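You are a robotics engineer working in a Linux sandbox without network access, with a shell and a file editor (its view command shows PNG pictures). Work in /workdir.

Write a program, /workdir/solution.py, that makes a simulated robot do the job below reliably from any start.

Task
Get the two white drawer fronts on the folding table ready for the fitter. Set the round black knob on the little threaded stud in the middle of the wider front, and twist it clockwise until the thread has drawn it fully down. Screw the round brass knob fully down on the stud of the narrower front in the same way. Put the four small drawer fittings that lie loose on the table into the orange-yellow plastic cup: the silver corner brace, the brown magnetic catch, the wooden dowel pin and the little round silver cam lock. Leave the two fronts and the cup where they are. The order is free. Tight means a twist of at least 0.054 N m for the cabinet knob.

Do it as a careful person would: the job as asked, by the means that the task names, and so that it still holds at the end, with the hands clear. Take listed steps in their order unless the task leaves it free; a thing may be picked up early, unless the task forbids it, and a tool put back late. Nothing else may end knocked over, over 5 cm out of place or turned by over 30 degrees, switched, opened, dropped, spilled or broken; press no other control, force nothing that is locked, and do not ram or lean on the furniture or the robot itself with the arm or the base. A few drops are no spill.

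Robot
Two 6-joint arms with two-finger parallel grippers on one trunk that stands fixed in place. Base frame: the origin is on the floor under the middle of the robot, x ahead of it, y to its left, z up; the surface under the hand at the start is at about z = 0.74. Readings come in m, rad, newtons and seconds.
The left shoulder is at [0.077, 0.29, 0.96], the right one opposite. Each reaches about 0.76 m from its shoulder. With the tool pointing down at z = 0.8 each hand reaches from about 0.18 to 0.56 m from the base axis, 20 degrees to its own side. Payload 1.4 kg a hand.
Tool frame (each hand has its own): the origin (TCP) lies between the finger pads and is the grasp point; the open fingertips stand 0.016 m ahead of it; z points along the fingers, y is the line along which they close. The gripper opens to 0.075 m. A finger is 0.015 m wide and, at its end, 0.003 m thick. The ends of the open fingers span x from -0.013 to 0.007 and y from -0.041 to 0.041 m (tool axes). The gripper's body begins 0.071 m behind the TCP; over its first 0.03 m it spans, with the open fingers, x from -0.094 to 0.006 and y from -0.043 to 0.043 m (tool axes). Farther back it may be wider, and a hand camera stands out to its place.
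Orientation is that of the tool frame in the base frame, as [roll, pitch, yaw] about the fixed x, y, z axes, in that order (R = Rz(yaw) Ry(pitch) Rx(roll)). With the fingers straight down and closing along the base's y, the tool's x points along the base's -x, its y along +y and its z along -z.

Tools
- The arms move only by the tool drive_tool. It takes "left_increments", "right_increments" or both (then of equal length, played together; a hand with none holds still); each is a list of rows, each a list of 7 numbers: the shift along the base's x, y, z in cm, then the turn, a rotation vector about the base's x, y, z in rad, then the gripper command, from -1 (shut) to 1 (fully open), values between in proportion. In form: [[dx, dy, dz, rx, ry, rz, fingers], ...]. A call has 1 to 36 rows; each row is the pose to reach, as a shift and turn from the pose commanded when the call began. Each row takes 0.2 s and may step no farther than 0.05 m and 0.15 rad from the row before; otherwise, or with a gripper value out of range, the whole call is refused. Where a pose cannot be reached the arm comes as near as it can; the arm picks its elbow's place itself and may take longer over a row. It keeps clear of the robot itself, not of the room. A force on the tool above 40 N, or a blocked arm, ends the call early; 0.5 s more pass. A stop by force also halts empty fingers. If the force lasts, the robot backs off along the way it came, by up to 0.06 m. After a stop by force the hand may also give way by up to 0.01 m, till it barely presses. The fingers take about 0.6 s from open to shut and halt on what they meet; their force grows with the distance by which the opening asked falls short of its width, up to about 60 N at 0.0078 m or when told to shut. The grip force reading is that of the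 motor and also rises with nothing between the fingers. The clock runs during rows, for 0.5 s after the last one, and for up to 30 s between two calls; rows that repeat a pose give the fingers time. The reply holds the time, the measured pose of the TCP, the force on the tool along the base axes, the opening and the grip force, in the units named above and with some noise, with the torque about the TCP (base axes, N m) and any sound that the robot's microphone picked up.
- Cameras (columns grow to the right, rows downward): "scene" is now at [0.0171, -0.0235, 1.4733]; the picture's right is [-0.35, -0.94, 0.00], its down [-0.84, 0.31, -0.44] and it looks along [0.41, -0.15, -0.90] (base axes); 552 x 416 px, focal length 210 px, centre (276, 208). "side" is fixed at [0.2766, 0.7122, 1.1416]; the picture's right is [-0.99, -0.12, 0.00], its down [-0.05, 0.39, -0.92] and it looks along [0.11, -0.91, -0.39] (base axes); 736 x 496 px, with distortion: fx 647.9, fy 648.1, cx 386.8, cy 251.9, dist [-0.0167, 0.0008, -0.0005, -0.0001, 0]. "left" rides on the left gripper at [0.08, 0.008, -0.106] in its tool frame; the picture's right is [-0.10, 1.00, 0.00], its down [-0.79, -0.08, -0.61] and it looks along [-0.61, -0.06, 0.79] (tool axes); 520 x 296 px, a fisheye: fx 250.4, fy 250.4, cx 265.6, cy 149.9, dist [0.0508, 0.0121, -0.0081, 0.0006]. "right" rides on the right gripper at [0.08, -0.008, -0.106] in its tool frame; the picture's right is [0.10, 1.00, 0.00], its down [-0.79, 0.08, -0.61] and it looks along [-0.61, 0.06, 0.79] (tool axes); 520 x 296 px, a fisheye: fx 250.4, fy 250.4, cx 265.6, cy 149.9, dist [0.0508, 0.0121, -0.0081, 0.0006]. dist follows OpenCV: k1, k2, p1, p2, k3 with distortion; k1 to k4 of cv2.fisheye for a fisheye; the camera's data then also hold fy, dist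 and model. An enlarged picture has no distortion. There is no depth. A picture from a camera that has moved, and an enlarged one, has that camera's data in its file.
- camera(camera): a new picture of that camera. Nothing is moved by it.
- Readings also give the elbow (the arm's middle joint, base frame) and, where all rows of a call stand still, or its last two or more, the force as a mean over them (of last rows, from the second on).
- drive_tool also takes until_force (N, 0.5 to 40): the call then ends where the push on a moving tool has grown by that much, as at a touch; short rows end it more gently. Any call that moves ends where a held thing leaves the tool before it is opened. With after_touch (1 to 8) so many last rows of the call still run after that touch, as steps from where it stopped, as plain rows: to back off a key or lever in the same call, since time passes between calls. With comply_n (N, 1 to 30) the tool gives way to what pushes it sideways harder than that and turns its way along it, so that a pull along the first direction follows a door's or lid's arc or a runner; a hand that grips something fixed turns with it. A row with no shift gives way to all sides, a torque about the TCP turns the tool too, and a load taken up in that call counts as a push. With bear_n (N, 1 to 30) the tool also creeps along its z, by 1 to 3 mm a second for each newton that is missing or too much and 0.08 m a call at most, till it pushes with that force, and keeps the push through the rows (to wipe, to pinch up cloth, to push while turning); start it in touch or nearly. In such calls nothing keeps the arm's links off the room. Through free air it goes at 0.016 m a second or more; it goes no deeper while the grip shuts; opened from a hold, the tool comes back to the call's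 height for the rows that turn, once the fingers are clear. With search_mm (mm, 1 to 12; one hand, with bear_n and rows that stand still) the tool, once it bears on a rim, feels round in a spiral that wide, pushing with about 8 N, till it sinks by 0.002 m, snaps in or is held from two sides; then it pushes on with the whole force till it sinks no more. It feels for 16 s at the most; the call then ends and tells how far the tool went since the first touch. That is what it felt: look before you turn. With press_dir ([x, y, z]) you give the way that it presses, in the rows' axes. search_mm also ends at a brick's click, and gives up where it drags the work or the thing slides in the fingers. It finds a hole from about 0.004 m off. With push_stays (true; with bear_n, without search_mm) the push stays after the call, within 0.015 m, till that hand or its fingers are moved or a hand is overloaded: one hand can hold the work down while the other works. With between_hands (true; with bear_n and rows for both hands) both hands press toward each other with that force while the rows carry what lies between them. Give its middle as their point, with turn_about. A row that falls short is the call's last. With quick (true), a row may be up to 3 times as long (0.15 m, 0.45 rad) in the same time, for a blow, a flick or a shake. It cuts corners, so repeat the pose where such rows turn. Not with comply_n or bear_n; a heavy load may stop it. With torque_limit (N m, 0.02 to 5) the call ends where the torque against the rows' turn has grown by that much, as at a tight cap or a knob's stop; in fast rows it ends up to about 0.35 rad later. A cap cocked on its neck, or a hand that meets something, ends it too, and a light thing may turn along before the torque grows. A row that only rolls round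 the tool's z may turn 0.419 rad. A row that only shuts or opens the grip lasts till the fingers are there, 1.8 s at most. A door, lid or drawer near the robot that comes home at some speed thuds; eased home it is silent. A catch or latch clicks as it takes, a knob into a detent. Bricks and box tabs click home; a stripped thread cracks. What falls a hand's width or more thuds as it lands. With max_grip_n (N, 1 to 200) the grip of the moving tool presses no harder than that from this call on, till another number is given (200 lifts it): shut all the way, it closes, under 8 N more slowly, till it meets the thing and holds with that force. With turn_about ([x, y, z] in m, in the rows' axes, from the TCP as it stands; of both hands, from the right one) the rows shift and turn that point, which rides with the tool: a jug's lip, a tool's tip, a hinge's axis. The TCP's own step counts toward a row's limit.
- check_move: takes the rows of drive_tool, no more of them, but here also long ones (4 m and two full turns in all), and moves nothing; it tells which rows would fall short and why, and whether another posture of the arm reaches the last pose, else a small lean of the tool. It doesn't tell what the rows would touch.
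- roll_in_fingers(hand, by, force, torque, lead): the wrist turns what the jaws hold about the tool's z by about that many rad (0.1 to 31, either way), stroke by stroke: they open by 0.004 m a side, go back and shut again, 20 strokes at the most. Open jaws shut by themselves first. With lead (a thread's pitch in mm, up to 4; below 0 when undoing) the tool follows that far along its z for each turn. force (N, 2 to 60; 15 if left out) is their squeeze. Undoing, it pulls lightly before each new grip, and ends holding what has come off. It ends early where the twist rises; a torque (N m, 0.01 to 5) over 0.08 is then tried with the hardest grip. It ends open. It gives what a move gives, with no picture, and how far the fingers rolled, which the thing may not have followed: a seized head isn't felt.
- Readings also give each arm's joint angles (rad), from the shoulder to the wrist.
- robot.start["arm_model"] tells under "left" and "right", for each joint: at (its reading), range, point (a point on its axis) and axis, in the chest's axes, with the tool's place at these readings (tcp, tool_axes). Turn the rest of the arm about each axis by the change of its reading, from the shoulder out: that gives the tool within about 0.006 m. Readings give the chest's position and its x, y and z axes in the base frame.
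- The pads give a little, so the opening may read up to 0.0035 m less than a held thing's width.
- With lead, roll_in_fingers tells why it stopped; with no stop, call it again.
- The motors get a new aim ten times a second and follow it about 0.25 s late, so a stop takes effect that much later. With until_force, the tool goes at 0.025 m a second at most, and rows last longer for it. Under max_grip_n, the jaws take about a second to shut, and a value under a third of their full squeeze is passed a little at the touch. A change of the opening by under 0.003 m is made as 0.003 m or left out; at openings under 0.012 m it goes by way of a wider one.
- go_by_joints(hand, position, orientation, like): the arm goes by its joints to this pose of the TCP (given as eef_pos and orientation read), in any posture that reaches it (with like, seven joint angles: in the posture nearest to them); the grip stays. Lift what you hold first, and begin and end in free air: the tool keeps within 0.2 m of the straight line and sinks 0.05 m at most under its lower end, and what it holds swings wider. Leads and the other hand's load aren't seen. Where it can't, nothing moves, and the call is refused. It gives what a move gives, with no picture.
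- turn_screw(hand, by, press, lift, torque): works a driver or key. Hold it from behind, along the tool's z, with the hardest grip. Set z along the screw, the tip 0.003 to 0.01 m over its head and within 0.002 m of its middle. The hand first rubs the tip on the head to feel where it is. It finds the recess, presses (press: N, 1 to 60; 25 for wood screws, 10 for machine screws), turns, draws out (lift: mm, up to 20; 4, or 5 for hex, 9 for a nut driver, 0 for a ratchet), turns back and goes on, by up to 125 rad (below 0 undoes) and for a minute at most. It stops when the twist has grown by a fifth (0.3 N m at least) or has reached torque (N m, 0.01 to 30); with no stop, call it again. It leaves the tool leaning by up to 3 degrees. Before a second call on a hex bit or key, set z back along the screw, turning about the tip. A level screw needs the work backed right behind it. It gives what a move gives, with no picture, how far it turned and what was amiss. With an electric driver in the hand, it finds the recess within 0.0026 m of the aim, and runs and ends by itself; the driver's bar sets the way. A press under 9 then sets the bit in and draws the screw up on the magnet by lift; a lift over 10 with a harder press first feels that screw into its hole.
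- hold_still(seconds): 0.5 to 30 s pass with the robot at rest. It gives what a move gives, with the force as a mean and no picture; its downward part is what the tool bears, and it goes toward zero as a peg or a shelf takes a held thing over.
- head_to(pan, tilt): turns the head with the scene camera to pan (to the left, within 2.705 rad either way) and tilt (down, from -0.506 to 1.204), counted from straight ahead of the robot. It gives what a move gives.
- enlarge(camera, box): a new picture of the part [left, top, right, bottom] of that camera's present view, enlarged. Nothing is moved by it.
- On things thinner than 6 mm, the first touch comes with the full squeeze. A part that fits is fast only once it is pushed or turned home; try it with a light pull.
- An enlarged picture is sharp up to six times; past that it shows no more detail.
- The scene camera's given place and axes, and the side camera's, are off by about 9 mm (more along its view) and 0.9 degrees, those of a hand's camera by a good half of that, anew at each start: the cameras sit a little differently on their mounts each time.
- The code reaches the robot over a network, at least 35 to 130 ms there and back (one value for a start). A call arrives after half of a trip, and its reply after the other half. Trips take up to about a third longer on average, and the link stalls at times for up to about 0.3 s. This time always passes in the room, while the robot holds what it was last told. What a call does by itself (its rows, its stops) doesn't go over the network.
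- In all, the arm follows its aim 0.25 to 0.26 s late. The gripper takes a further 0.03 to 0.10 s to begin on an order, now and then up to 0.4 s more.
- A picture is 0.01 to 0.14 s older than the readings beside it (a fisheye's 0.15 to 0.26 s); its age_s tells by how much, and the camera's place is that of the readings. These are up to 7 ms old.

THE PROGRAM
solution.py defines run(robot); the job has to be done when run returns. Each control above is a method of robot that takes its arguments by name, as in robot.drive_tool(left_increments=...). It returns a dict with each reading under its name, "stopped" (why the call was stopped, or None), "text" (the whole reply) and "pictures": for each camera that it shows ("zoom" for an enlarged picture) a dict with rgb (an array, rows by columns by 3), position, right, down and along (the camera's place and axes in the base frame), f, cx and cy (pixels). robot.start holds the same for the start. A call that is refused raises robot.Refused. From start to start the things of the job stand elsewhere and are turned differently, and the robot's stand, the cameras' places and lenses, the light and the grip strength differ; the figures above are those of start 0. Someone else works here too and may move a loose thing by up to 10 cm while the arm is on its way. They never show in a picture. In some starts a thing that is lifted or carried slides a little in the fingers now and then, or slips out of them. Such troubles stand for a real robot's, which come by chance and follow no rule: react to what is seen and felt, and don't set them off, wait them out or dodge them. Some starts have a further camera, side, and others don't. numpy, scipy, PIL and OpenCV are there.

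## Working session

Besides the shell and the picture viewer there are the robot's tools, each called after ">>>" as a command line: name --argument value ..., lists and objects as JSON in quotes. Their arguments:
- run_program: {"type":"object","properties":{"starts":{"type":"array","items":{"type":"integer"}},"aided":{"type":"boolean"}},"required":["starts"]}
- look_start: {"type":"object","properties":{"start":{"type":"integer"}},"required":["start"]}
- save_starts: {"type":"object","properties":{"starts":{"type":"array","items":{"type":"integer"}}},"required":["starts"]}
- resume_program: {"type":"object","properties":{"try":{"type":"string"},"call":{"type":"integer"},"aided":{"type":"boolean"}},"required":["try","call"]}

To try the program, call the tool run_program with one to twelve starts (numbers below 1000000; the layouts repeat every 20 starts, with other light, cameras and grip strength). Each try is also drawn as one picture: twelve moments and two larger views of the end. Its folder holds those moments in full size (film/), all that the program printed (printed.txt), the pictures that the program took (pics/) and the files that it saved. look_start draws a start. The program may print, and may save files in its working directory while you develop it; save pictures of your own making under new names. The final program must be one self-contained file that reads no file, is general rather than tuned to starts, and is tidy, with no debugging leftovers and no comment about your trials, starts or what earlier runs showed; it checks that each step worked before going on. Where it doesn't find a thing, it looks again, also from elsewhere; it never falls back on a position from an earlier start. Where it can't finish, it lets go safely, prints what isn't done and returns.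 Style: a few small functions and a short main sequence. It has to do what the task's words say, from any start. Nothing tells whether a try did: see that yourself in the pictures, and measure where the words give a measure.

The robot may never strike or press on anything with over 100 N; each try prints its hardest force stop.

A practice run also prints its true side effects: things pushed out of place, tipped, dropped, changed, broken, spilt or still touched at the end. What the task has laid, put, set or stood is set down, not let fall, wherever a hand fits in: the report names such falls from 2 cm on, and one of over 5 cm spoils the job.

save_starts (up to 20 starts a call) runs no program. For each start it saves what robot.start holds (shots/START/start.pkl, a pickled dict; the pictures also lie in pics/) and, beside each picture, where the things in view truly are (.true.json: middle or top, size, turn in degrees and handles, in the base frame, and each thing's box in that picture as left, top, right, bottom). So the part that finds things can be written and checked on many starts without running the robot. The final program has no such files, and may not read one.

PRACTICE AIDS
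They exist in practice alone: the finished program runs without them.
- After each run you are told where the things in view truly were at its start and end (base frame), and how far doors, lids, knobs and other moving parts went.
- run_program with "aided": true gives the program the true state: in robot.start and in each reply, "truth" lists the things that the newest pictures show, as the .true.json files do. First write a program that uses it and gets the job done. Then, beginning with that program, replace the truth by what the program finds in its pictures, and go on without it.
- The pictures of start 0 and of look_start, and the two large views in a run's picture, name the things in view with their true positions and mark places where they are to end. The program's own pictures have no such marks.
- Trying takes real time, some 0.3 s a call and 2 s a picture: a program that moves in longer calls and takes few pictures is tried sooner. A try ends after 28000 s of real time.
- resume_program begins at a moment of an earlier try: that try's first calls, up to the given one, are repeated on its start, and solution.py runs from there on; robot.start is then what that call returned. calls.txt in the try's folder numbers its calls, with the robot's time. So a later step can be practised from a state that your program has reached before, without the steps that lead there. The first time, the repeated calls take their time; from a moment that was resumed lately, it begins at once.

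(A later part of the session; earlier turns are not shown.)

>>> run_program --starts '[0]' --aided true

```text
start 0: the program ran to its end; ended at 23 s after 28 calls; force stops 0; side effects: none; picture: runs/002_start0/film.png
truly, at the start (base frame, m): deep drawer front middle [0.41, -0.16, 0.749], turned 90.0 degrees; small drawer front middle [0.4, 0.14, 0.749], turned 90.0 degrees; corner brace middle [0.54, -0.2, 0.746], turned 0.0 degrees; parts cup middle [0.56, -0.01, 0.77], turned 0.0 degrees; magnetic catch middle [0.54, -0.13, 0.746], turned 0.0 degrees; dowel pin middle [0.53, 0.11, 0.745], turned 0.0 degrees; cam lock middle [0.53, 0.18, 0.746], turned 0.0 degrees; cabinet knob middle [0.27, 0.08, 0.754], turned 0.0 degrees; cabinet knob middle [0.27, -0.1, 0.754], turned 0.0 degrees
truly, at the end (base frame, m): deep drawer front middle [0.41, -0.16, 0.749], turned 90.0 degrees; small drawer front middle [0.4, 0.14, 0.749], turned 90.0 degrees; corner brace middle [0.54, -0.2, 0.746], turned 0.0 degrees; parts cup middle [0.56, -0.01, 0.77], turned 0.0 degrees; magnetic catch middle [0.54, -0.13, 0.746], turned 0.0 degrees; dowel pin middle [0.53, 0.11, 0.745], turned 0.0 degrees; cam lock middle [0.53, 0.18, 0.746], turned 0.0 degrees; cabinet knob middle [0.27, 0.08, 0.754], turned 0.0 degrees; oak tread sample middle [0.65, 0.38, 0.75], turned 3.0 degrees; cabinet knob middle [0.27, -0.1, 0.754], turned 0.0 degrees; claw hammer middle [0.62, -0.416, 0.754], turned 12.0 degrees; marker middle [0.741, 0.111, 0.746], turned -35.0 degrees; heat pump remote power button middle [0.884, -0.258, 0.765], slid to -0.0 (shut 0.0, open 0.003); open stain tin middle [0.88, -0.03, 0.777], turned -70.0 degrees; heat pump remote middle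 [0.89, -0.29, 0.749], turned 100.0 degrees; heat pump remote warmer button middle [0.891, -0.295, 0.765], slid to -0.0 (shut 0.0, open 0.003)
truly, parts that move: heat pump remote power button slides from 0 (shut) to 3 (open) mm: -0 at the start, -0 to -0 on the way, -0 at the end; heat pump remote warmer button slides from 0 (shut) to 3 (open) mm: -0 at the start, -0 to -0 on the way, -0 at the end; heat pump remote cooler button slides from 0 (shut) to 3 (open) mm: -0 at the start, -0 to -0 on the way, -0 at the end
ures'])
time: 6.7
left_eef_pos: [0.2491, 0.4504, 0.9999]
left_orientation: [3.133, 0.0, -3.136]
left_force: [-2.7, -1.2, -2.2]
left_wrist_torque: [0.07, 0.02, 0.03]
left_width: 0.0751
left_gripper_force: 0.0
left_joint angles: [-0.569, 0.017, 0.0, 1.73, 1.389, 1.578, -0.564]
left_elbow: [0.081, 0.313, 1.224]
right_eef_pos: [0.2488, -0.4502, 0.9998]
right_orientation: [-3.131, 0.002, -3.141]
right_force: [-2.4, 2.9, -2.2]
right_wrist_torque: [-0.09, -0.01, -0.05]
right_width: 0.0751
right_gripper_force: 0.1
right_joint angles: [-0.569, 0.014, 0.0, 1.731, 1.389, 1.58, -0.569]
right_elbow: [0.08, -0.3129, 1.224]
chest position: [0.0, 0.0, 0.9601]
chest axes: [[1.0, 0.0, 0.0], [0.0, 1.0, 0.0], [0.0, 0.0, 1.0]]
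head pan, tilt: [0.0, 1.049] []
taken dict_keys(['stopped', 'text', 'taken', 'truth', 'pictures'])
2.76 times; it has an f, cx and cy of its own {'position': array([2.6900e-02, 1.0000e-04, 1.4783e+00]), 'right': array([ 6.e-04, -1.e+00,  0.e+00]), 'down': array([-8.670e-01, -5.000e-04, -4.982e-01]), 'along': array([ 4.982e-01,  3.000e-04, -8.670e-01]), 'f': 580.8, 'cx': 276.0, 'cy': 216.3, 'age_s': 0.056, 'rgb': (416, 552, 3)}
right cmd [ 0.27 -0.1   0.95] got [0.2676, -0.1002, 0.9508] [3.131, -0.007, -3.138] [-4.7, -4.9, -1.7] 0.0751 None []
right cmd [ 0.27 -0.1   0.83] got [0.2702, -0.0966, 0.8343] [3.124, 0.003, -3.138] [-0.4, 0.0, 1.1] 0.0751 None []
2.00 times; it has an f, cx and cy of its own {'position': array([ 0.1908, -0.1065,  0.9404]), 'right': array([-0.1005,  0.9948,  0.0167]), 'down': array([0.7847, 0.0689, 0.616 ]), 'along': array([ 0.6117,  0.075 , -0.7875]), 'f': 501.5, 'cx': 261.3, 'cy': 307.7, 'age_s': 0.162, 'rgb': (520, 520, 3)}
right cmd [ 0.27 -0.1   0.83] got [0.2708, -0.0975, 0.8324] [3.129, 0.005, 3.142] [1.6, 0.9, 0.5] 0.0 None []
right cmd [ 0.41 -0.16  0.81] got [0.4101, -0.157, 0.8122] [3.136, 0.009, 3.14] [-4.8, -1.5, 0.6] 0.038 None []
right cmd [ 0.54  -0.165  0.83 ] got [0.5502, -0.155, 0.8333] [3.108, 0.126, 3.136] [-6.7, -1.3, -0.4] 0.0751 None []
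left cmd [0.53  0.145 0.95 ] got [0.4617, 0.2198, 0.9631] [-3.137, 0.011, -3.14] [-7.4, 0.6, -4.0] 0.0751 None []
left cmd [0.53  0.145 0.83 ] got [0.4639, 0.2182, 0.8486] [-3.134, 0.026, 3.142] [0.2, 1.0, 1.6] 0.0751 None []
left hand would fall short: row 1, 2, 3 (row 1: the arm can't take that pose from this posture; short by 0.059 m and 0.0 rad; no clear posture reaches the last pose from here; it does with the tool turned by [0.0, -0.524, 0.0] rad about the base axes)
```

```bash
cd /workdir; ls runs/002_start0 runs/002_start0/pics; head -c 2500 runs/002_start0/printed.txt; cat runs/002_start0/calls.txt | cut -c1-200; python3 -c "
import cv2,glob
for f in sorted(glob.glob('runs/002_start0/pics/*.png')): print(f, cv2.imread(f).shape)"
```

```text
runs/002_start0:
calls.txt
film
film.png
log.pkl
pics
printed.txt
solution.py

runs/002_start0/pics:
000_left.json
000_left.png
000_right.json
000_right.png
000_scene.json
000_scene.png
000_side.json
000_side.png
005_scene.json
005_scene.png
006_zoom.json
006_zoom.png
007_zoom.json
007_zoom.png
008_zoom.json
008_zoom.png
012_right.json
012_right.png
013_zoom.json
013_zoom.png
015_right.json
015_right.png
016_zoom.json
016_zoom.png
018_right.json
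018_right.png
019_zoom.json
019_zoom.png
020_side.json
020_side.png
021_zoom.json
021_zoom.png
022_zoom.json
022_zoom.png
025_right.json
025_right.png
026_zoom.json
026_zoom.png
029_left.json
029_left.png
030_zoom.json
030_zoom.png
left cmd [0.25 0.45 1.  ] got [0.2489, 0.4503, 0.9998] [3.133, 0.0, -3.136] [-4.0, -3.4, -2.1] 0.0751 None []
right cmd [ 0.25 -0.45  1.  ] got [0.2487, -0.4501, 0.9998] [-3.131, 0.0, -3.141] [-3.8, 3.7, -3.2] 0.0751 None []
time: 5.4
left_eef_pos: [0.249, 0.4504, 0.9999]
left_orientation: [3.133, 0.0, -3.136]
left_force: [-2.7, -2.6, -1.9]
left_wrist_torque: [0.11, 0.01, 0.05]
left_width: 0.0751
left_gripper_force: 0.0
left_joint angles: [-0.569, 0.017, 0.0, 1.73, 1.389, 1.578, -0.564]
left_elbow: [0.081, 0.313, 1.224]
right_eef_pos: [0.2487, -0.4501, 0.9998]
right_orientation: [-3.131, 0.0, -3.141]
right_force: [-3.8, 3.7, -3.2]
right_wrist_torque: [-0.11, 0.03, -0.04]
right_width: 0.0751
right_gripper_force: 0.0
right_joint angles: [-0.567, 0.016, 0.0, 1.731, 1.389, 1.58, -0.569]
right_elbow: [0.08, -0.3129, 1.224]
right joints allow a turn about the tool's z of: [2.793, -1.396]
chest position: [0.0, 0.0, 0.9601]
chest axes: [[1.0, 0.0, 0.0], [0.0, 1.0, 0.0], [0.0, 0.0, 1.0]]
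head pan, tilt: [-0.358, 1.121]
dict_keys(['stopped', 'text', 'time', 'left_eef_pos', 'left_orientation', 'left_force', 'left_wrist_torque', 'left_width', 'left_gripper_force', 'left_joint angles', 'left_elbow', 'right_eef_pos', 'right_orientation', 'right_force', 'right_wrist_torque', 'right_width', 'right_gripper_force', 'right_joint angles', 'right_elbow', "right joints allow a turn about the tool's z of", 'chest position', 'chest axes', 'head pan, tilt', 'truth', 'pictures'])
time: 6.7
left_eef_pos: [0.2491, 0.4504, 0.9999]
left_orientation: [3.133, 0.0, -3.136]
left_force: [-2.7, -1.2, -2.2]
left_wrist_torque: [0.07, 0.02, 0.03]
left_width: 0.0751
left_gripper_force: 0.0
left_joint angles: [-0.569, 0.017, 0.0, 1.73, 1.389, 1.578, -0.564]
left_elbow: [0.081, 0.313, 1.224]
right_eef_pos: [0.2488, -0.4502, 0.9998]
right_orientation: [-3.131, 0.002, -3.141]
right_force: [-2.4, 2.9, -2.2]
right_wrist_torque: [-0.09, -0.01, -0.05]
right_width: 0.0751
right_gripper_force: 0.1
right_joint angles: [-0.569, 0.014, 0.0, 1.731, 1.389, 1.58, -0.569]
right_elbow: [0.08, -0.3129, 1.224]
chest position: [0.0, 0.0, 0.9601]
chest axes: [[1.0, 0.0, 0.0], [0.0, 1.0, 0.0], [0.0, 0.0, 1.0]]
head pan, tilt: [0.0, 1.049] []
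taken dict_keys(['stopped', 'text', 'taken', 'truth', 'pictures'])
2.76 times; it has an f, cx and cy of its own {'position': array([2.6900e-02, 1.0000e-04, 1.4783e+00]), 'right': array([ 6.e-04, -1.e+00,  0.e+00]), 'down': array([-8.670e-01, -5.000e-04, -4.982e-01]), 'along': arr1 2.8 s drive_tool
2 5.4 s drive_tool
3 6.7 s head_to
4 6.8 s camera
5 6.8 s enlarge
6 6.9 s enlarge
7 7.0 s enlarge
8 10.0 s drive_tool
9 12.0 s drive_tool
10 12.0 s camera
11 12.1 s enlarge
12 13.5 s drive_tool
13 13.6 s camera
14 13.7 s enlarge
15 15.8 s drive_tool
16 15.9 s camera
17 16.1 s enlarge
18 16.1 s camera
19 16.2 s enlarge
20 16.3 s enlarge
21 18.0 s drive_tool
22 18.0 s camera
23 18.1 s enlarge
24 20.9 s drive_tool
25 22.9 s drive_tool
26 22.9 s camera
27 23.0 s enlarge
28 23.1 s check_move
runs/002_start0/pics/000_left.png (296, 520, 3)
runs/002_start0/pics/000_right.png (296, 520, 3)
runs/002_start0/pics/000_scene.png (416, 552, 3)
runs/002_start0/pics/000_side.png (496, 736, 3)
runs/002_start0/pics/005_scene.png (416, 552, 3)
runs/002_start0/pics/006_zoom.png (416, 552, 3)
runs/002_start0/pics/007_zoom.png (416, 552, 3)
runs/002_start0/pics/008_zoom.png (416, 552, 3)
runs/002_start0/pics/012_right.png (296, 520, 3)
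runs/002_start0/pics/013_zoom.png (520, 520, 3)
runs/002_start0/pics/015_right.png (296, 520, 3)
runs/002_start0/pics/016_zoom.png (520, 520, 3)
runs/002_start0/pics/018_right.png (296, 520, 3)
runs/002_start0/pics/019_zoom.png (520, 520, 3)
runs/002_start0/pics/020_side.png (496, 736, 3)
runs/002_start0/pics/021_zoom.png (499, 736, 3)
runs/002_start0/pics/022_zoom.png (499, 736, 3)
runs/002_start0/pics/025_right.png (296, 520, 3)
runs/002_start0/pics/026_zoom.png (520, 520, 3)
runs/002_start0/pics/029_left.png (296, 520, 3)
runs/002_start0/pics/030_zoom.png (520, 520, 3)
```

```bash
cd /workdir; cat > mont.py <<'E'
import sys, cv2, numpy as np, os
def mont(ims, cols, out, labels=None):
    h=max(i.shape[0] for i in ims); w=max(i.shape[1] for i in ims)
    rows=(len(ims)+cols-1)//cols
    M=np.zeros((rows*h,cols*w,3),np.uint8)
    for k,i in enumerate(ims):
        if i.ndim==2: i=cv2.cvtColor(i,cv2.COLOR_GRAY2BGR)
        y,x=k//cols*h,k%cols*w
        M[y:y+i.shape[0],x:x+i.shape[1]]=i
        if labels: cv2.putText(M,str(labels[k]),(x+3,y+13),0,0.45,(0,255,255),1)
    cv2.imwrite(out,M)
if __name__=='__main__':
    cols=int(sys.argv[1]); sc=float(sys.argv[2]); fs=sys.argv[3:]
    mont([cv2.resize(cv2.imread(f),None,fx=sc,fy=sc,interpolation=cv2.INTER_AREA) for f in fs],cols,'/tmp/m.png',[os.path.basename(f)[:-4] for f in fs])
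E
cd runs/002_start0/pics; python3 /workdir/mont.py 3 1 006_zoom.png 007_zoom.png 008_zoom.png 012_right.png 013_zoom.png 015_right.png 016_zoom.png 019_zoom.png 026_zoom.png; cp /tmp/m.png /tmp/m1.png; python3 /workdir/mont.py 2 1 020_side.png 021_zoom.png 022_zoom.png 030_zoom.png
```

```text
(no output)
```

View /tmp/m1.png

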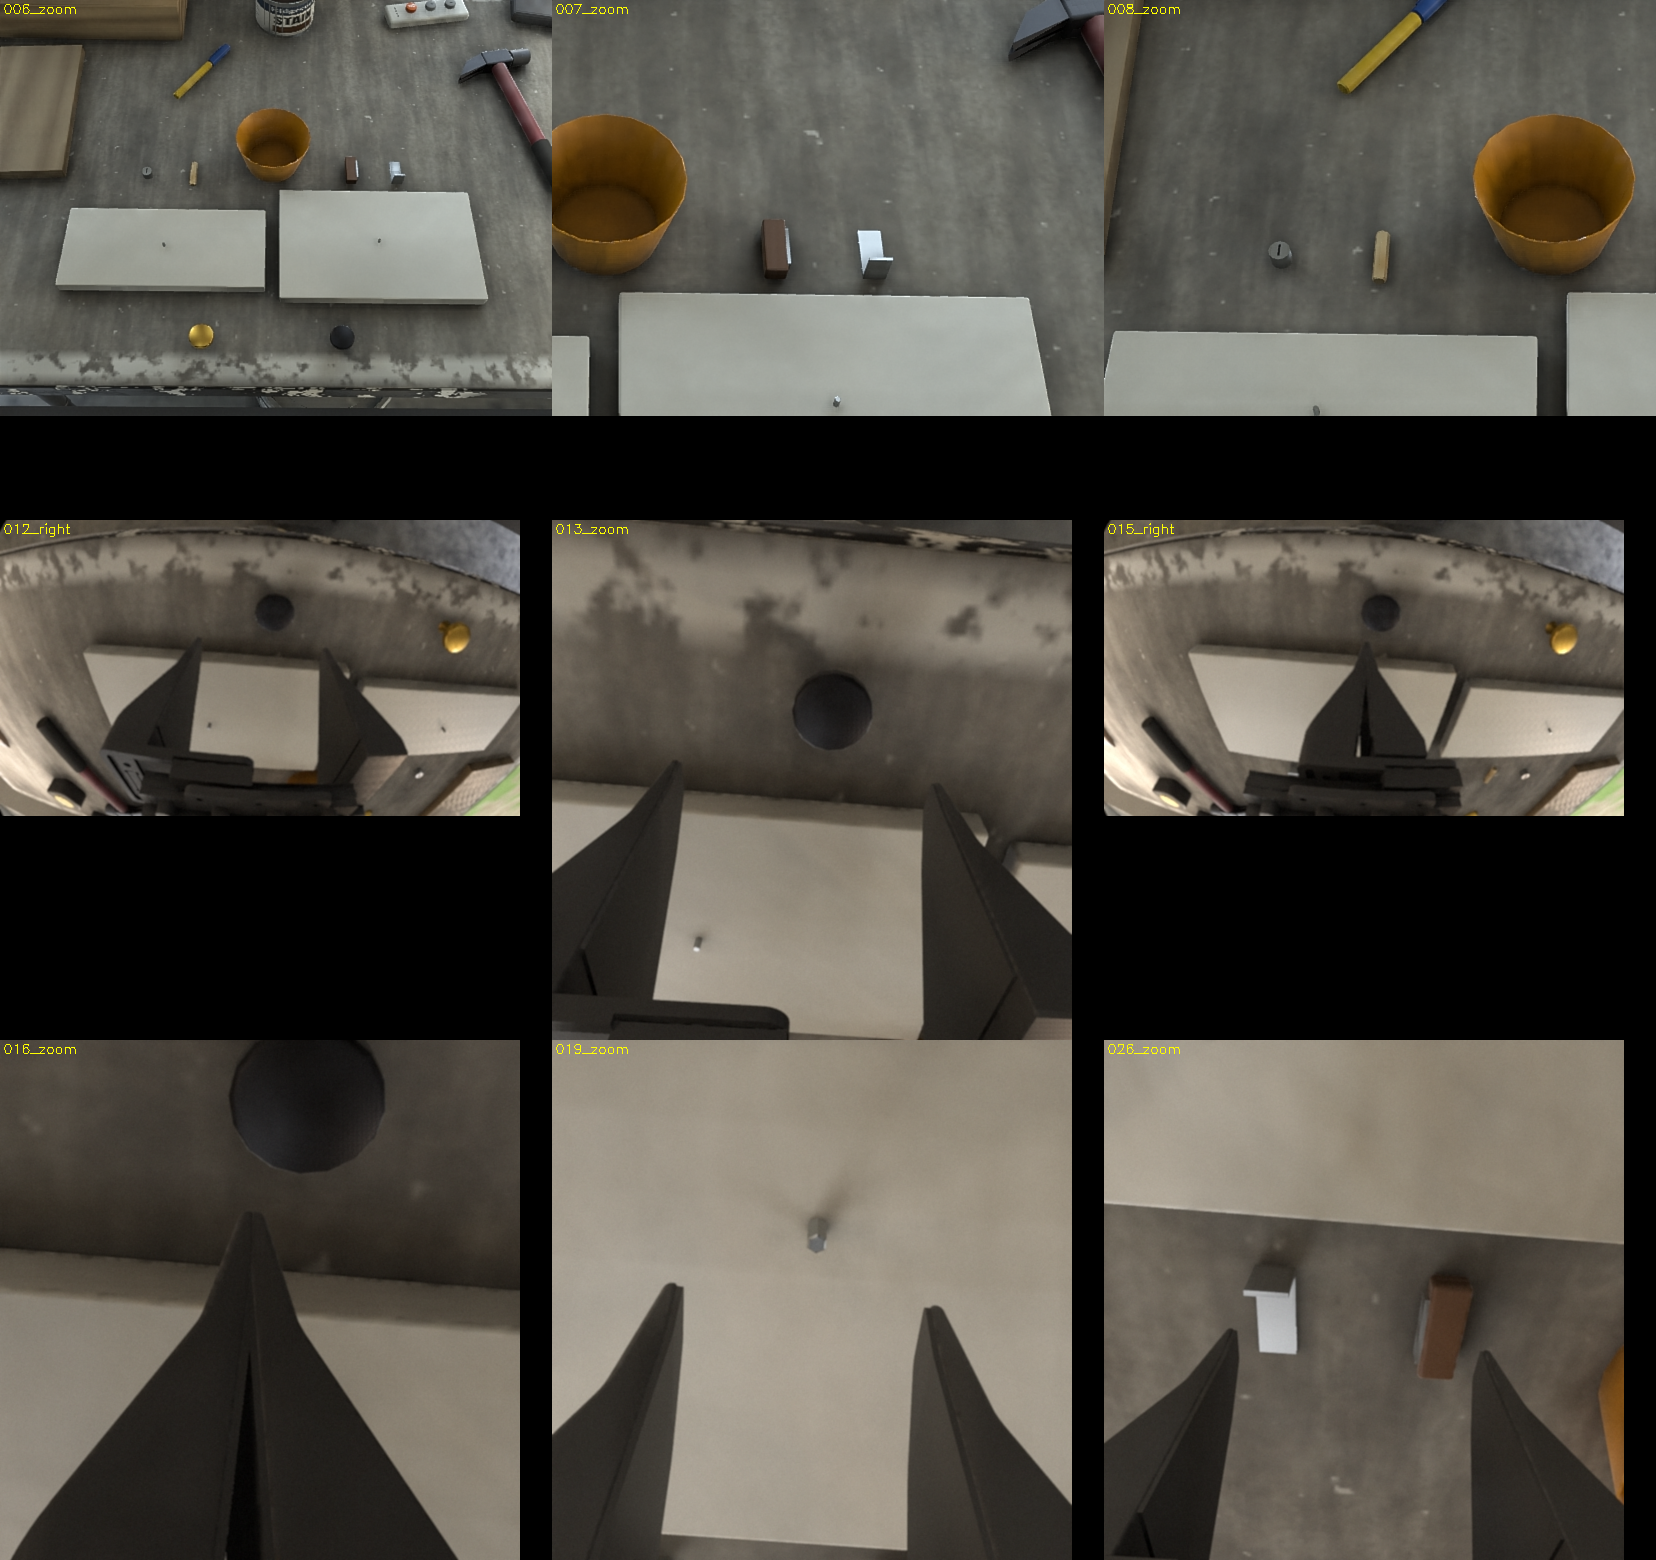

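View /tmp/m.png

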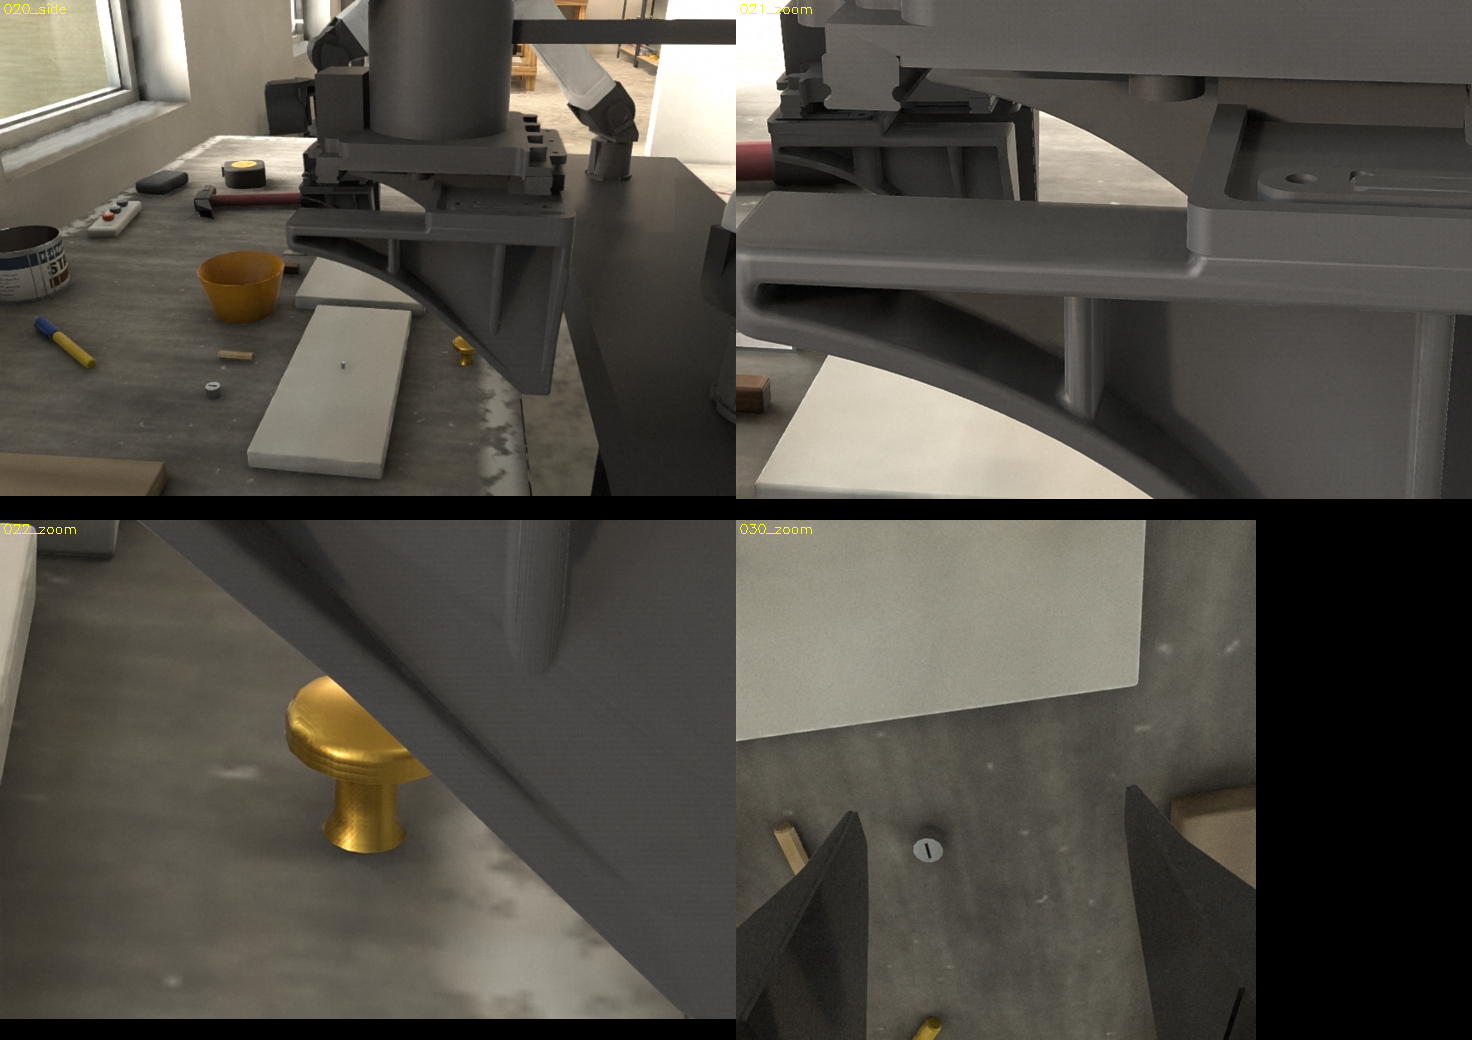

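```bash
cd /workdir
cat > kin.py <<'E'
import numpy as np
from scipy.spatial.transform import Rotation as Rot
import cv2
DOWN=np.diag([-1.,1,-1])
def rot(v): return cv2.Rodrigues(np.asarray(v,float))[0]
def rvec(R): return Rot.from_matrix(R).as_rotvec()
def fk(m,q,full=False):
    R=np.eye(3); t=np.array([0,0,0.96]); A=[];P=[]
    for a,p,d in zip(np.array(m['axis']),np.array(m['point']),np.array(q)-m['at']):
        A.append(R@a); P.append(R@p+t)
        r=rot(a*d); t=t+R@(p-r@p); R=R@r
    p=R@m['tcp']+t; Rt=R@np.array(m['tool_axes']).T
    return (p,Rt,np.array(A),np.array(P)) if full else (p,Rt)
def ik(m,p,R,q=None):
    q=np.array(m['at'] if q is None else q,float); lo,hi=np.array(m['range']).T
    for i in range(40):
        a,b,A,P=fk(m,q,True)
        e=np.r_[p-a,0.2*rvec(R@b.T)]
        if np.linalg.norm(e)<1e-4: return q
        J=np.vstack([np.cross(A,a-P).T,0.2*A.T])
        q=np.clip(q+np.clip(J.T@np.linalg.solve(J@J.T+1e-4*np.eye(6),e),-.4,.4),lo,hi)
    return None
E
python3 -c "
from kin import *
import pickle
d=pickle.load(open('shots/0/start.pkl','rb')); m=d['arm_model']['right']
print(fk(m,[-0.567, 0.016, 0.0, 1.731, 1.389, 1.58, -0.569]))
for z in (0.755,0.8,0.85,0.9,0.95,1.0,1.05):
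  s=''
  for tilt in (0,10,20,30,40,50,60):
    rs=[r for r in np.arange(0.05,0.8,0.01) if ik(m,np.array([0.06+r,-0.3,z]),rot([0,-np.radians(tilt),0])@DOWN) is not None]
    s+=f' {tilt}:{min(rs):.2f}-{max(rs):.2f}' if rs else ' none'
  print(z,s)
for r in (0.45,0.48,0.5,0.51,0.52,0.53): print(r,ik(m,np.array([0.06+r,-0.3,0.76]),DOWN))
"
cat > base.py <<'E'
import numpy as np, pickle, cv2
from scipy.spatial.transform import Rotation as Rot
DOWN=np.diag([-1.,1,-1])
def rot(v): return cv2.Rodrigues(np.asarray(v,float))[0]
class Arm:
    def __init__(s,robot,name):
        s.r=robot; s.n=name; s.last=robot.start
        s.p=np.array(robot.start[name+'_eef_pos']); s.R=Rot.from_euler('xyz',robot.start[name+'_orientation']).as_matrix(); s.g=1
    def go(s,p=None,R=None,g=None,step=0.03,hold=0,**kw):
        p=s.p if p is None else np.array(p,float); R=s.R if R is None else R; s.g=s.g if g is None else g
        d=p-s.p; w=Rot.from_matrix(R@s.R.T).as_rotvec()
        n=int(max(np.linalg.norm(d)/step,np.linalg.norm(w)/0.12))+1
        rows=[[*(d*100*k/n),*(w*k/n),s.g] for k in list(range(1,n+1))+[n]*hold]
        s.last=s.r.drive_tool(**{s.n+'_increments':rows},**kw); s.p=p; s.R=R
        s.say()
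        return s.last
    def say(s):
        Rm=Rot.from_euler('xyz',s.last[s.n+'_orientation']).as_matrix()
        print(s.last['time'],s.n,'cmd',s.p.round(4),'err',((s.last[s.n+'_eef_pos']-s.p)*1000).round(1),np.degrees(Rot.from_matrix(Rm@s.R.T).as_rotvec()).round(1),s.last[s.n+'_force'],s.last[s.n+'_width'],s.last['stopped'])
E
cat base.py > solution.py; cat >> solution.py <<'E'
def run(robot):
    L=Arm(robot,'left'); R=Arm(robot,'right'); log=[]
    T={t['name']:np.array(t['centre']) for t in robot.start['truth']}
    off=T['deep drawer front']-[0.41,-0.16,0.749]
    L.go([0.25,0.45,1.0],DOWN); R.go([0.25,-0.45,1.0],DOWN)
    robot.head_to(pan=0,tilt=1.05)
    log.append(('scene',None,robot.camera(camera='scene')['pictures']['scene'],off))
    log.append(('scene',None,robot.enlarge(camera='scene',box=[138,104,414,312])['pictures']['zoom'],off))
    for A,f,k,sg in ((R,[0.41,-0.16],[0.27,-0.10],-1),(L,[0.40,0.14],[0.27,0.08],1)):
        def shot(xy,z,yaw=0,tilt=0,roll=0):
            A.go(np.array([*xy,z])+off,rot([0,0,yaw])@rot([roll,-tilt,0])@DOWN,hold=2)
            A.last=robot.hold_still(seconds=2); A.say()
            log.append((A.n,A.last,robot.enlarge(camera=A.n,box=[80,0,440,230])['pictures']['zoom'],off))
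            log.append((A.n,A.last,robot.camera(camera=A.n)['pictures'][A.n],off))
        f=np.array(f)
        shot(f,0.96); shot(f,0.88); shot(f,0.82); shot(f,0.88)
        shot(f,0.88,0.6); shot(f,0.88,-0.6); shot(f,0.88,-sg*1.4); shot(f,0.88)
        shot(f+[0,0.08],0.88); shot(f,0.88); shot(f+[0,-0.08],0.88); shot(f,0.88)
        shot(k,0.88); shot(k,0.81); shot(f,0.88)
        shot(f+[0.12,0],0.88,0,0.4); shot(f+[0.12,0],0.82,0,0.4); shot(f,0.88)
        shot(f,0.88,0,0,0.25); shot(f,0.88,0,0,-0.25)
        A.go([0.25,sg*0.45,1.0],DOWN)
    pickle.dump((robot.start['arm_model'],log),open('log.pkl','wb'))
E
```

```text
(array([ 0.24905269, -0.45034762,  0.99976945]), array([[-9.99963900e-01, -1.78457918e-03, -2.20920443e-04],
       [-1.78893021e-03,  9.99943699e-01, -1.08759643e-02],
       [ 2.42072382e-04, -1.08449939e-02, -9.99902618e-01]]))
0.755  0:0.06-0.49 10:0.10-0.53 20:0.14-0.57 30:0.19-0.61 40:0.23-0.65 50:0.26-0.69 60:0.32-0.72
0.8  0:0.05-0.48 10:0.05-0.52 20:0.09-0.57 30:0.15-0.61 40:0.21-0.65 50:0.26-0.69 60:0.30-0.72
0.85  0:0.05-0.47 10:0.05-0.51 20:0.05-0.56 30:0.07-0.60 40:0.12-0.64 50:0.21-0.68 60:0.28-0.72
0.9  0:0.05-0.45 10:0.05-0.50 20:0.05-0.54 30:0.06-0.58 40:0.09-0.63 50:0.14-0.67 60:0.18-0.71
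0.95  0:0.05-0.41 10:0.05-0.47 20:0.05-0.52 30:0.06-0.56 40:0.05-0.61 50:0.11-0.66 60:0.16-0.70
1.0  0:0.10-0.35 10:0.08-0.43 20:0.06-0.49 30:0.06-0.54 40:0.05-0.59 50:0.05-0.63 60:0.11-0.68
1.05  none 10:0.15-0.36 20:0.11-0.45 30:0.08-0.50 40:0.06-0.55 50:0.05-0.61 60:0.06-0.65
0.45 [ 3.41473181e-05  1.09623000e+00  0.00000000e+00  1.03876543e+00
  1.00649572e+00  1.57072364e+00 -1.31080597e-04]
0.48 [ 3.44675889e-05  1.29233437e+00  0.00000000e+00  6.46862455e-01
  1.20240963e+00  1.57072295e+00 -1.30530928e-04]
0.5 None
0.51 None
0.52 None
0.53 None
```

>>> run_program --starts '[0,2,7]' --aided true

```text
start 0: the program ran to its end; ended at 205 s after 167 calls; force stops 0; side effects: none; picture: runs/003_start0/film.png
truly, at the start (base frame, m): deep drawer front middle [0.41, -0.16, 0.749], turned 90.0 degrees; small drawer front middle [0.4, 0.14, 0.749], turned 90.0 degrees; corner brace middle [0.54, -0.2, 0.746], turned 0.0 degrees; parts cup middle [0.56, -0.01, 0.77], turned 0.0 degrees; magnetic catch middle [0.54, -0.13, 0.746], turned 0.0 degrees; dowel pin middle [0.53, 0.11, 0.745], turned 0.0 degrees; cam lock middle [0.53, 0.18, 0.746], turned 0.0 degrees; cabinet knob middle [0.27, 0.08, 0.754], turned 0.0 degrees; cabinet knob middle [0.27, -0.1, 0.754], turned 0.0 degrees
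truly, at the end (base frame, m): deep drawer front middle [0.41, -0.16, 0.749], turned 90.0 degrees; small drawer front middle [0.4, 0.14, 0.749], turned 90.0 degrees; corner brace middle [0.54, -0.2, 0.746], turned 0.0 degrees; parts cup middle [0.56, -0.01, 0.77], turned 0.0 degrees; magnetic catch middle [0.54, -0.13, 0.746], turned 0.0 degrees; dowel pin middle [0.53, 0.11, 0.745], turned 0.0 degrees; cam lock middle [0.53, 0.18, 0.746], turned 0.0 degrees; cabinet knob middle [0.27, -0.1, 0.754], turned 0.0 degrees; cabinet knob middle [0.27, 0.08, 0.754], turned 0.0 degrees; sash brush middle [0.491, -0.7, 0.748], turned 0.0 degrees
truly, parts that move: heat pump remote power button slides from 0 (shut) to 3 (open) mm: -0 at the start, -0 to -0 on the way, -0 at the end; heat pump remote warmer button slides from 0 (shut) to 3 (open) mm: -0 at the start, -0 to -0 on the way, -0 at the end; heat pump remote cooler button slides from 0 (shut) to 3 (open) mm: -0 at the start, -0 to -0 on the way, -0 at the end; left nail slides from 0 (shut) to 26 (open) mm: 0 at the start, 0 to 0 on the way, 0 at the end; middle nail slides from 0 (shut) to 26 (open) mm: 0 at the start, 0 to 0 on the way, 0 at the end
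, -1.7, 0.7] 0.0751 None
149.8 left cmd [0.4  0.22 0.88] err [-1.3  0.1 -2.5] [0.2 0.7 0.1] [4.3, -1.0, -0.3] 0.0751 None
152.3 left cmd [0.4  0.22 0.88] err [-1.4  0.1 -2.5] [0.2 0.7 0.1] [3.8, -2.4, -0.7] 0.0751 None
154.1 left cmd [0.4  0.14 0.88] err [-1.1  1.1  1.4] [-0.2 -0.4 -0.3] [-4.4, 2.0, -0.3] 0.0751 None
156.7 left cmd [0.4  0.14 0.88] err [-1.   1.1  1.5] [-0.3 -0.4 -0.3] [-4.1, 2.2, -0.9] 0.0751 None
158.4 left cmd [0.4  0.06 0.88] err [-1.6  2.1  2.1] [-0.5 -0.5 -0.3] [-4.6, 3.4, -1.0] 0.0751 None
160.9 left cmd [0.4  0.06 0.88] err [-1.5  2.   2.1] [-0.5 -0.5 -0.3] [-3.6, 2.7, -0.8] 0.0751 None
162.7 left cmd [0.4  0.14 0.88] err [-0.9  0.1 -4.3] [0.2 0.7 0.1] [4.3, -1.6, -0.5] 0.0751 None
165.3 left cmd [0.4  0.14 0.88] err [-1.   0.1 -4.3] [0.2 0.7 0.1] [3.2, -2.3, -1.5] 0.0751 None
167.4 left cmd [0.27 0.08 0.88] err [-2.3  0.9 -1.7] [ 0.3  0.7 -0.2] [1.8, -2.3, -0.2] 0.0751 None
170.0 left cmd [0.27 0.08 0.88] err [-2.4  0.9 -1.8] [ 0.3  0.7 -0.2] [3.3, -2.2, -0.2] 0.0751 None
171.7 left cmd [0.27 0.08 0.81] err [ 0.4 -1.7  7.1] [-0.6 -0.3 -0.1] [0.0, -0.2, 1.5] 0.0751 None
174.3 left cmd [0.27 0.08 0.81] err [ 0.3 -1.6  7. ] [-0.5 -0.2 -0.1] [0.8, 0.4, 1.8] 0.0751 None
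176.6 left cmd [0.4  0.14 0.88] err [-0.7 -2.2  2.7] [-0.2 -0.5  0.2] [-5.4, 1.2, -0.6] 0.0751 None
179.2 left cmd [0.4  0.14 0.88] err [-0.5 -2.2  2.7] [-0.2 -0.5  0.2] [-4.1, 1.4, -0.9] 0.0751 None
181.3 left cmd [0.52 0.14 0.88] err [-0.1 -0.2  5.7] [-0.5 -0.1  0. ] [-2.0, 0.7, 0.6] 0.0751 None
183.9 left cmd [0.52 0.14 0.88] err [-0.1 -0.1  5.6] [-0.5 -0.1  0. ] [-1.7, -0.3, 0.1] 0.0751 None
185.7 left cmd [0.52 0.14 0.82] err [ 0.4 -1.7  6.6] [-0.6 -0.4 -0. ] [-1.4, -0.4, 0.7] 0.0751 None
188.2 left cmd [0.52 0.14 0.82] err [ 0.3 -1.6  6.4] [-0.6 -0.4 -0. ] [-0.4, 0.0, 2.2] 0.0751 None
190.4 left cmd [0.4  0.14 0.88] err [ 1.3  3.7 -4.2] [ 0.4 -0.1  0. ] [4.7, -0.3, 0.0] 0.0751 None
192.9 left cmd [0.4  0.14 0.88] err [ 1.2  3.6 -4.2] [ 0.4 -0.1  0. ] [4.0, -1.2, -0.3] 0.0751 None
194.7 left cmd [0.4  0.14 0.88] err [-0.3  2.3  1.3] [-0.3 -0.3 -0.1] [-3.4, 2.4, -0.7] 0.0751 None
197.3 left cmd [0.4  0.14 0.88] err [-0.3  2.2  1.3] [-0.3 -0.3 -0.1] [-4.5, 2.8, -1.8] 0.0751 None
199.4 left cmd [0.4  0.14 0.88] err [-0.9 -0.1 -3.6] [0.8 0.8 0.5] [4.0, -0.8, 0.1] 0.0751 None
202.0 left cmd [0.4  0.14 0.88] err [-1.   0.  -3.6] [0.8 0.8 0.5] [4.5, -1.9, -0.3] 0.0751 None
205.3 left cmd [0.25 0.45 1.  ] err [ 2.  -0.8 -4.8] [-0.6  0.3  0.4] [1.8, -0.4, -0.2] 0.0751 None

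start 2: the program ran to its end; ended at 209 s after 167 calls; force stops 0; side effects: none; picture: runs/003_start2/film.png
truly, at the start (base frame, m): deep drawer front middle [0.41, -0.16, 0.749], turned 90.0 degrees; small drawer front middle [0.4, 0.14, 0.749], turned 90.0 degrees; corner brace middle [0.54, -0.2, 0.746], turned 0.0 degrees; parts cup middle [0.56, -0.01, 0.77], turned 0.0 degrees; magnetic catch middle [0.54, -0.13, 0.746], turned 0.0 degrees; dowel pin middle [0.53, 0.11, 0.745], turned 0.0 degrees; cam lock middle [0.53, 0.18, 0.746], turned 0.0 degrees; cabinet knob middle [0.27, -0.1, 0.754], turned 0.0 degrees; cabinet knob middle [0.27, 0.08, 0.754], turned 0.0 degrees
truly, at the end (base frame, m): deep drawer front middle [0.41, -0.16, 0.749], turned 90.0 degrees; small drawer front middle [0.4, 0.14, 0.749], turned 90.0 degrees; corner brace middle [0.54, -0.2, 0.746], turned 0.0 degrees; parts cup middle [0.56, -0.01, 0.77], turned 0.0 degrees; magnetic catch middle [0.54, -0.13, 0.746], turned 0.0 degrees; dowel pin middle [0.53, 0.11, 0.745], turned 0.0 degrees; cam lock middle [0.53, 0.18, 0.746], turned 0.0 degrees; cabinet knob middle [0.27, -0.1, 0.754], turned 0.0 degrees; cabinet knob middle [0.27, 0.08, 0.754], turned 0.0 degrees; sash brush middle [0.491, -0.7, 0.748], turned 0.0 degrees
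truly, parts that move: heat pump remote warmer button slides from 0 (shut) to 3 (open) mm: -0 at the start, -0 to -0 on the way, -0 at the end; heat pump remote power button slides from 0 (shut) to 3 (open) mm: -0 at the start, -0 to -0 on the way, -0 at the end; left nail slides from 0 (shut) to 26 (open) mm: 0 at the start, 0 to 0 on the way, 0 at the end; middle nail slides from 0 (shut) to 26 (open) mm: 0 at the start, 0 to 0 on the way, 0 at the end
88] err [ 0.2 -0.4 -0.2] [ 0.1 -0.  -0.5] [1.6, -0.4, 0.2] 0.075 None
152.3 left cmd [0.4  0.22 0.88] err [ 0.  -0.4 -4.2] [0.5 0.8 0.2] [4.6, -1.6, 0.8] 0.075 None
154.9 left cmd [0.4  0.22 0.88] err [-0.1 -0.4 -4.2] [0.5 0.8 0.2] [5.3, -0.3, 0.1] 0.075 None
156.7 left cmd [0.4  0.14 0.88] err [0.6 1.2 1.5] [-0.1 -0.4 -0.2] [-4.2, 3.7, -0.8] 0.075 None
159.2 left cmd [0.4  0.14 0.88] err [0.7 1.1 1.6] [-0.1 -0.4 -0.2] [-4.9, 1.2, -0.4] 0.075 None
161.0 left cmd [0.4  0.06 0.88] err [1.4 0.2 3.2] [-0.4 -0.5 -0.2] [-5.9, 2.6, -0.9] 0.075 None
163.6 left cmd [0.4  0.06 0.88] err [1.5 0.1 3.3] [-0.4 -0.5 -0.2] [-4.2, 3.1, -1.5] 0.075 None
165.4 left cmd [0.4  0.14 0.88] err [-0.4 -1.4 -3.8] [0.4 0.7 0.2] [4.4, -2.1, -0.3] 0.075 None
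168.0 left cmd [0.4  0.14 0.88] err [-0.4 -1.4 -3.8] [0.4 0.8 0.2] [4.7, -1.6, 0.5] 0.075 None
170.2 left cmd [0.27 0.08 0.88] err [-0.2  1.2 -2.3] [ 0.3  0.8 -0.2] [3.1, -1.9, -0.3] 0.075 None
172.8 left cmd [0.27 0.08 0.88] err [-0.3  1.2 -2.4] [ 0.3  0.8 -0.2] [3.5, -3.6, -0.4] 0.075 None
174.6 left cmd [0.27 0.08 0.81] err [ 2.1 -1.3  3. ] [-0.6 -0.3 -0.1] [-0.1, 0.2, 2.5] 0.075 None
177.2 left cmd [0.27 0.08 0.81] err [ 2.  -1.2  2.9] [-0.6 -0.3 -0.1] [0.6, 0.6, 2.1] 0.075 None
179.6 left cmd [0.4  0.14 0.88] err [-0.4 -1.3  1.1] [-0.1 -0.4  0.1] [-8.2, 2.1, -0.5] 0.075 None
182.2 left cmd [0.4  0.14 0.88] err [-0.3 -1.3  1.3] [-0.1 -0.4  0.1] [-5.0, 0.7, -0.4] 0.075 None
184.4 left cmd [0.52 0.14 0.88] err [-3.2 -1.8  2.6] [-0.2 -0.1  0.2] [-4.6, 1.3, -0.7] 0.075 None
187.0 left cmd [0.52 0.14 0.88] err [-3.  -1.7  2.6] [-0.2 -0.1  0.2] [-4.5, 0.5, -0.3] 0.075 None
188.8 left cmd [0.52 0.14 0.82] err [ 1.9 -3.1  6.2] [-0.6 -0.7  0.1] [-1.0, -0.1, 1.3] 0.075 None
191.3 left cmd [0.52 0.14 0.82] err [ 1.8 -2.9  6. ] [-0.5 -0.7  0.1] [-0.7, -0.4, 1.0] 0.075 None
193.6 left cmd [0.4  0.14 0.88] err [ 1.8  2.3 -4.2] [ 0.5  0.2 -0.3] [4.8, -1.3, 0.1] 0.075 None
196.1 left cmd [0.4  0.14 0.88] err [ 1.7  2.2 -4.1] [ 0.5  0.2 -0.3] [4.0, -1.6, 0.4] 0.075 None
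197.9 left cmd [0.4  0.14 0.88] err [0.3 0.6 2.3] [-0.6 -0.2 -0.1] [-4.3, 3.7, -0.3] 0.075 None
200.5 left cmd [0.4  0.14 0.88] err [0.3 0.5 2.3] [-0.6 -0.2 -0.1] [-3.7, 3.0, -0.4] 0.075 None
202.7 left cmd [0.4  0.14 0.88] err [-0.7 -0.2 -4.1] [0.5 0.8 0.1] [3.3, -0.6, -0.3] 0.075 None
205.3 left cmd [0.4  0.14 0.88] err [-0.7 -0.2 -4.1] [0.5 0.8 0.1] [2.8, -1.7, 0.4] 0.075 None
208.7 left cmd [0.25 0.45 1.  ] err [ 1.5 -1.6 -5.4] [-0.8  0.7  0.1] [2.1, -0.2, -0.7] 0.075 None

start 7: the program ran to its end; ended at 201 s after 167 calls; force stops 0; side effects: none; picture: runs/003_start7/film.png
truly, at the start (base frame, m): deep drawer front middle [0.41, -0.26, 0.749], turned 90.0 degrees; small drawer front middle [0.4, 0.04, 0.749], turned 90.0 degrees; corner brace middle [0.54, -0.3, 0.746], turned 0.0 degrees; parts cup middle [0.56, -0.11, 0.77], turned 0.0 degrees; magnetic catch middle [0.54, -0.23, 0.746], turned 0.0 degrees; dowel pin middle [0.53, 0.01, 0.745], turned 0.0 degrees; cam lock middle [0.53, 0.08, 0.746], turned 0.0 degrees; cabinet knob middle [0.27, -0.2, 0.754], turned 0.0 degrees; cabinet knob middle [0.27, -0.02, 0.754], turned 0.0 degrees
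truly, at the end (base frame, m): deep drawer front middle [0.41, -0.26, 0.749], turned 90.0 degrees; small drawer front middle [0.4, 0.04, 0.749], turned 90.0 degrees; corner brace middle [0.54, -0.3, 0.746], turned 0.0 degrees; parts cup middle [0.56, -0.11, 0.77], turned 0.0 degrees; magnetic catch middle [0.54, -0.23, 0.746], turned 0.0 degrees; dowel pin middle [0.53, 0.01, 0.745], turned 0.0 degrees; cam lock middle [0.53, 0.08, 0.746], turned 0.0 degrees; cabinet knob middle [0.27, -0.2, 0.754], turned 0.0 degrees
truly, parts that move: heat pump remote power button slides from 0 (shut) to 3 (open) mm: -0 at the start, -0 to -0 on the way, -0 at the end; left nail slides from 0 (shut) to 26 (open) mm: 0 at the start, 0 to 0 on the way, 0 at the end; middle nail slides from 0 (shut) to 26 (open) mm: 0 at the start, 0 to 0 on the way, 0 at the end
45.8 left cmd [0.4  0.12 0.88] err [-6.4 10.2 -4.2] [-0.   0.2  0.2] [5.0, -2.4, 0.1] 0.0751 None
148.4 left cmd [0.4  0.12 0.88] err [-6.5 10.3 -4.1] [-0.   0.2  0.2] [4.5, -1.6, -0.3] 0.0751 None
150.0 left cmd [0.4  0.04 0.88] err [-6.5  9.9  0.4] [-0.7 -0.9 -0.2] [-4.7, 3.5, -0.2] 0.0751 None
152.5 left cmd [0.4  0.04 0.88] err [-6.4  9.9  0.4] [-0.7 -1.  -0.2] [-4.6, 3.2, -1.1] 0.0751 None
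154.2 left cmd [ 0.4  -0.04  0.88] err [-5.3 10.5  0.7] [-0.6 -0.5 -0.3] [-8.4, 7.4, -1.5] 0.0751 None
156.7 left cmd [ 0.4  -0.04  0.88] err [-5.2 10.4  0.8] [-0.6 -0.5 -0.3] [-7.9, 7.2, -2.4] 0.0751 None
158.4 left cmd [0.4  0.04 0.88] err [-7.  10.4 -6.1] [0.3 0.6 0.2] [2.3, -1.6, -0.2] 0.0751 None
160.9 left cmd [0.4  0.04 0.88] err [-7.1 10.3 -6. ] [0.3 0.6 0.2] [3.8, -2.9, -0.5] 0.0751 None
163.0 left cmd [ 0.27 -0.02  0.88] err [-5.1  9.9 -3.8] [ 0.1  0.4 -0.2] [3.5, -3.5, 0.6] 0.0751 None
165.6 left cmd [ 0.27 -0.02  0.88] err [-5.1 10.  -3.8] [ 0.1  0.4 -0.2] [2.8, -2.7, -0.8] 0.0751 None
167.3 left cmd [ 0.27 -0.02  0.81] err [-4.8  8.8  3.6] [-0.8 -0.4 -0.2] [0.1, -0.2, 1.0] 0.0751 None
169.8 left cmd [ 0.27 -0.02  0.81] err [-4.9  8.9  3.5] [-0.7 -0.4 -0.2] [-0.6, 0.1, 2.4] 0.0751 None
172.1 left cmd [0.4  0.04 0.88] err [-5.1  9.3  2.6] [-0.6 -0.8  0.2] [-5.0, 3.2, -0.8] 0.0751 None
174.7 left cmd [0.4  0.04 0.88] err [-5.   9.3  2.6] [-0.6 -0.8  0.2] [-5.0, 3.1, -0.5] 0.0751 None
176.7 left cmd [0.52 0.04 0.88] err [-9.3  8.5  3. ] [-0.8 -0.1  0.1] [-5.8, 3.2, -1.8] 0.0751 None
179.2 left cmd [0.52 0.04 0.88] err [-9.1  8.5  3. ] [-0.8 -0.1  0.1] [-5.1, 3.0, -1.4] 0.0751 None
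180.9 left cmd [0.52 0.04 0.82] err [-4.1  6.2  7.6] [-1.1 -0.7  0.3] [0.5, -1.6, 2.3] 0.0751 None
183.5 left cmd [0.52 0.04 0.82] err [-4.2  6.3  7.3] [-1.1 -0.7  0.3] [0.3, -1.5, 2.0] 0.0751 None
185.5 left cmd [0.4  0.04 0.88] err [-3.4 12.3 -7.8] [ 0.6  0.1 -0.2] [3.0, -2.0, -0.1] 0.0751 None
188.0 left cmd [0.4  0.04 0.88] err [-3.4 12.2 -7.6] [ 0.6 -0.  -0.3] [2.7, -0.5, -1.2] 0.0751 None
189.7 left cmd [0.4  0.04 0.88] err [-4.2 10.1  1.9] [-1.1 -0.4 -0.2] [-5.6, 4.6, -1.3] 0.0751 None
192.2 left cmd [0.4  0.04 0.88] err [-4.2 10.   1.9] [-1.1 -0.4 -0.2] [-4.8, 3.4, -1.7] 0.0751 None
194.3 left cmd [0.4  0.04 0.88] err [-4.8 10.3 -5. ] [0.7 0.2 0.4] [5.0, -2.8, -0.8] 0.0751 None
196.8 left cmd [0.4  0.04 0.88] err [-4.9 10.4 -5. ] [0.7 0.2 0.4] [4.6, -3.0, -0.2] 0.0751 None
200.7 left cmd [0.25 0.45 1.  ] err [-4.3  9.6 -1.3] [-0.4 -0.6  0.4] [-3.9, -4.0, -3.9] 0.0751 None
```

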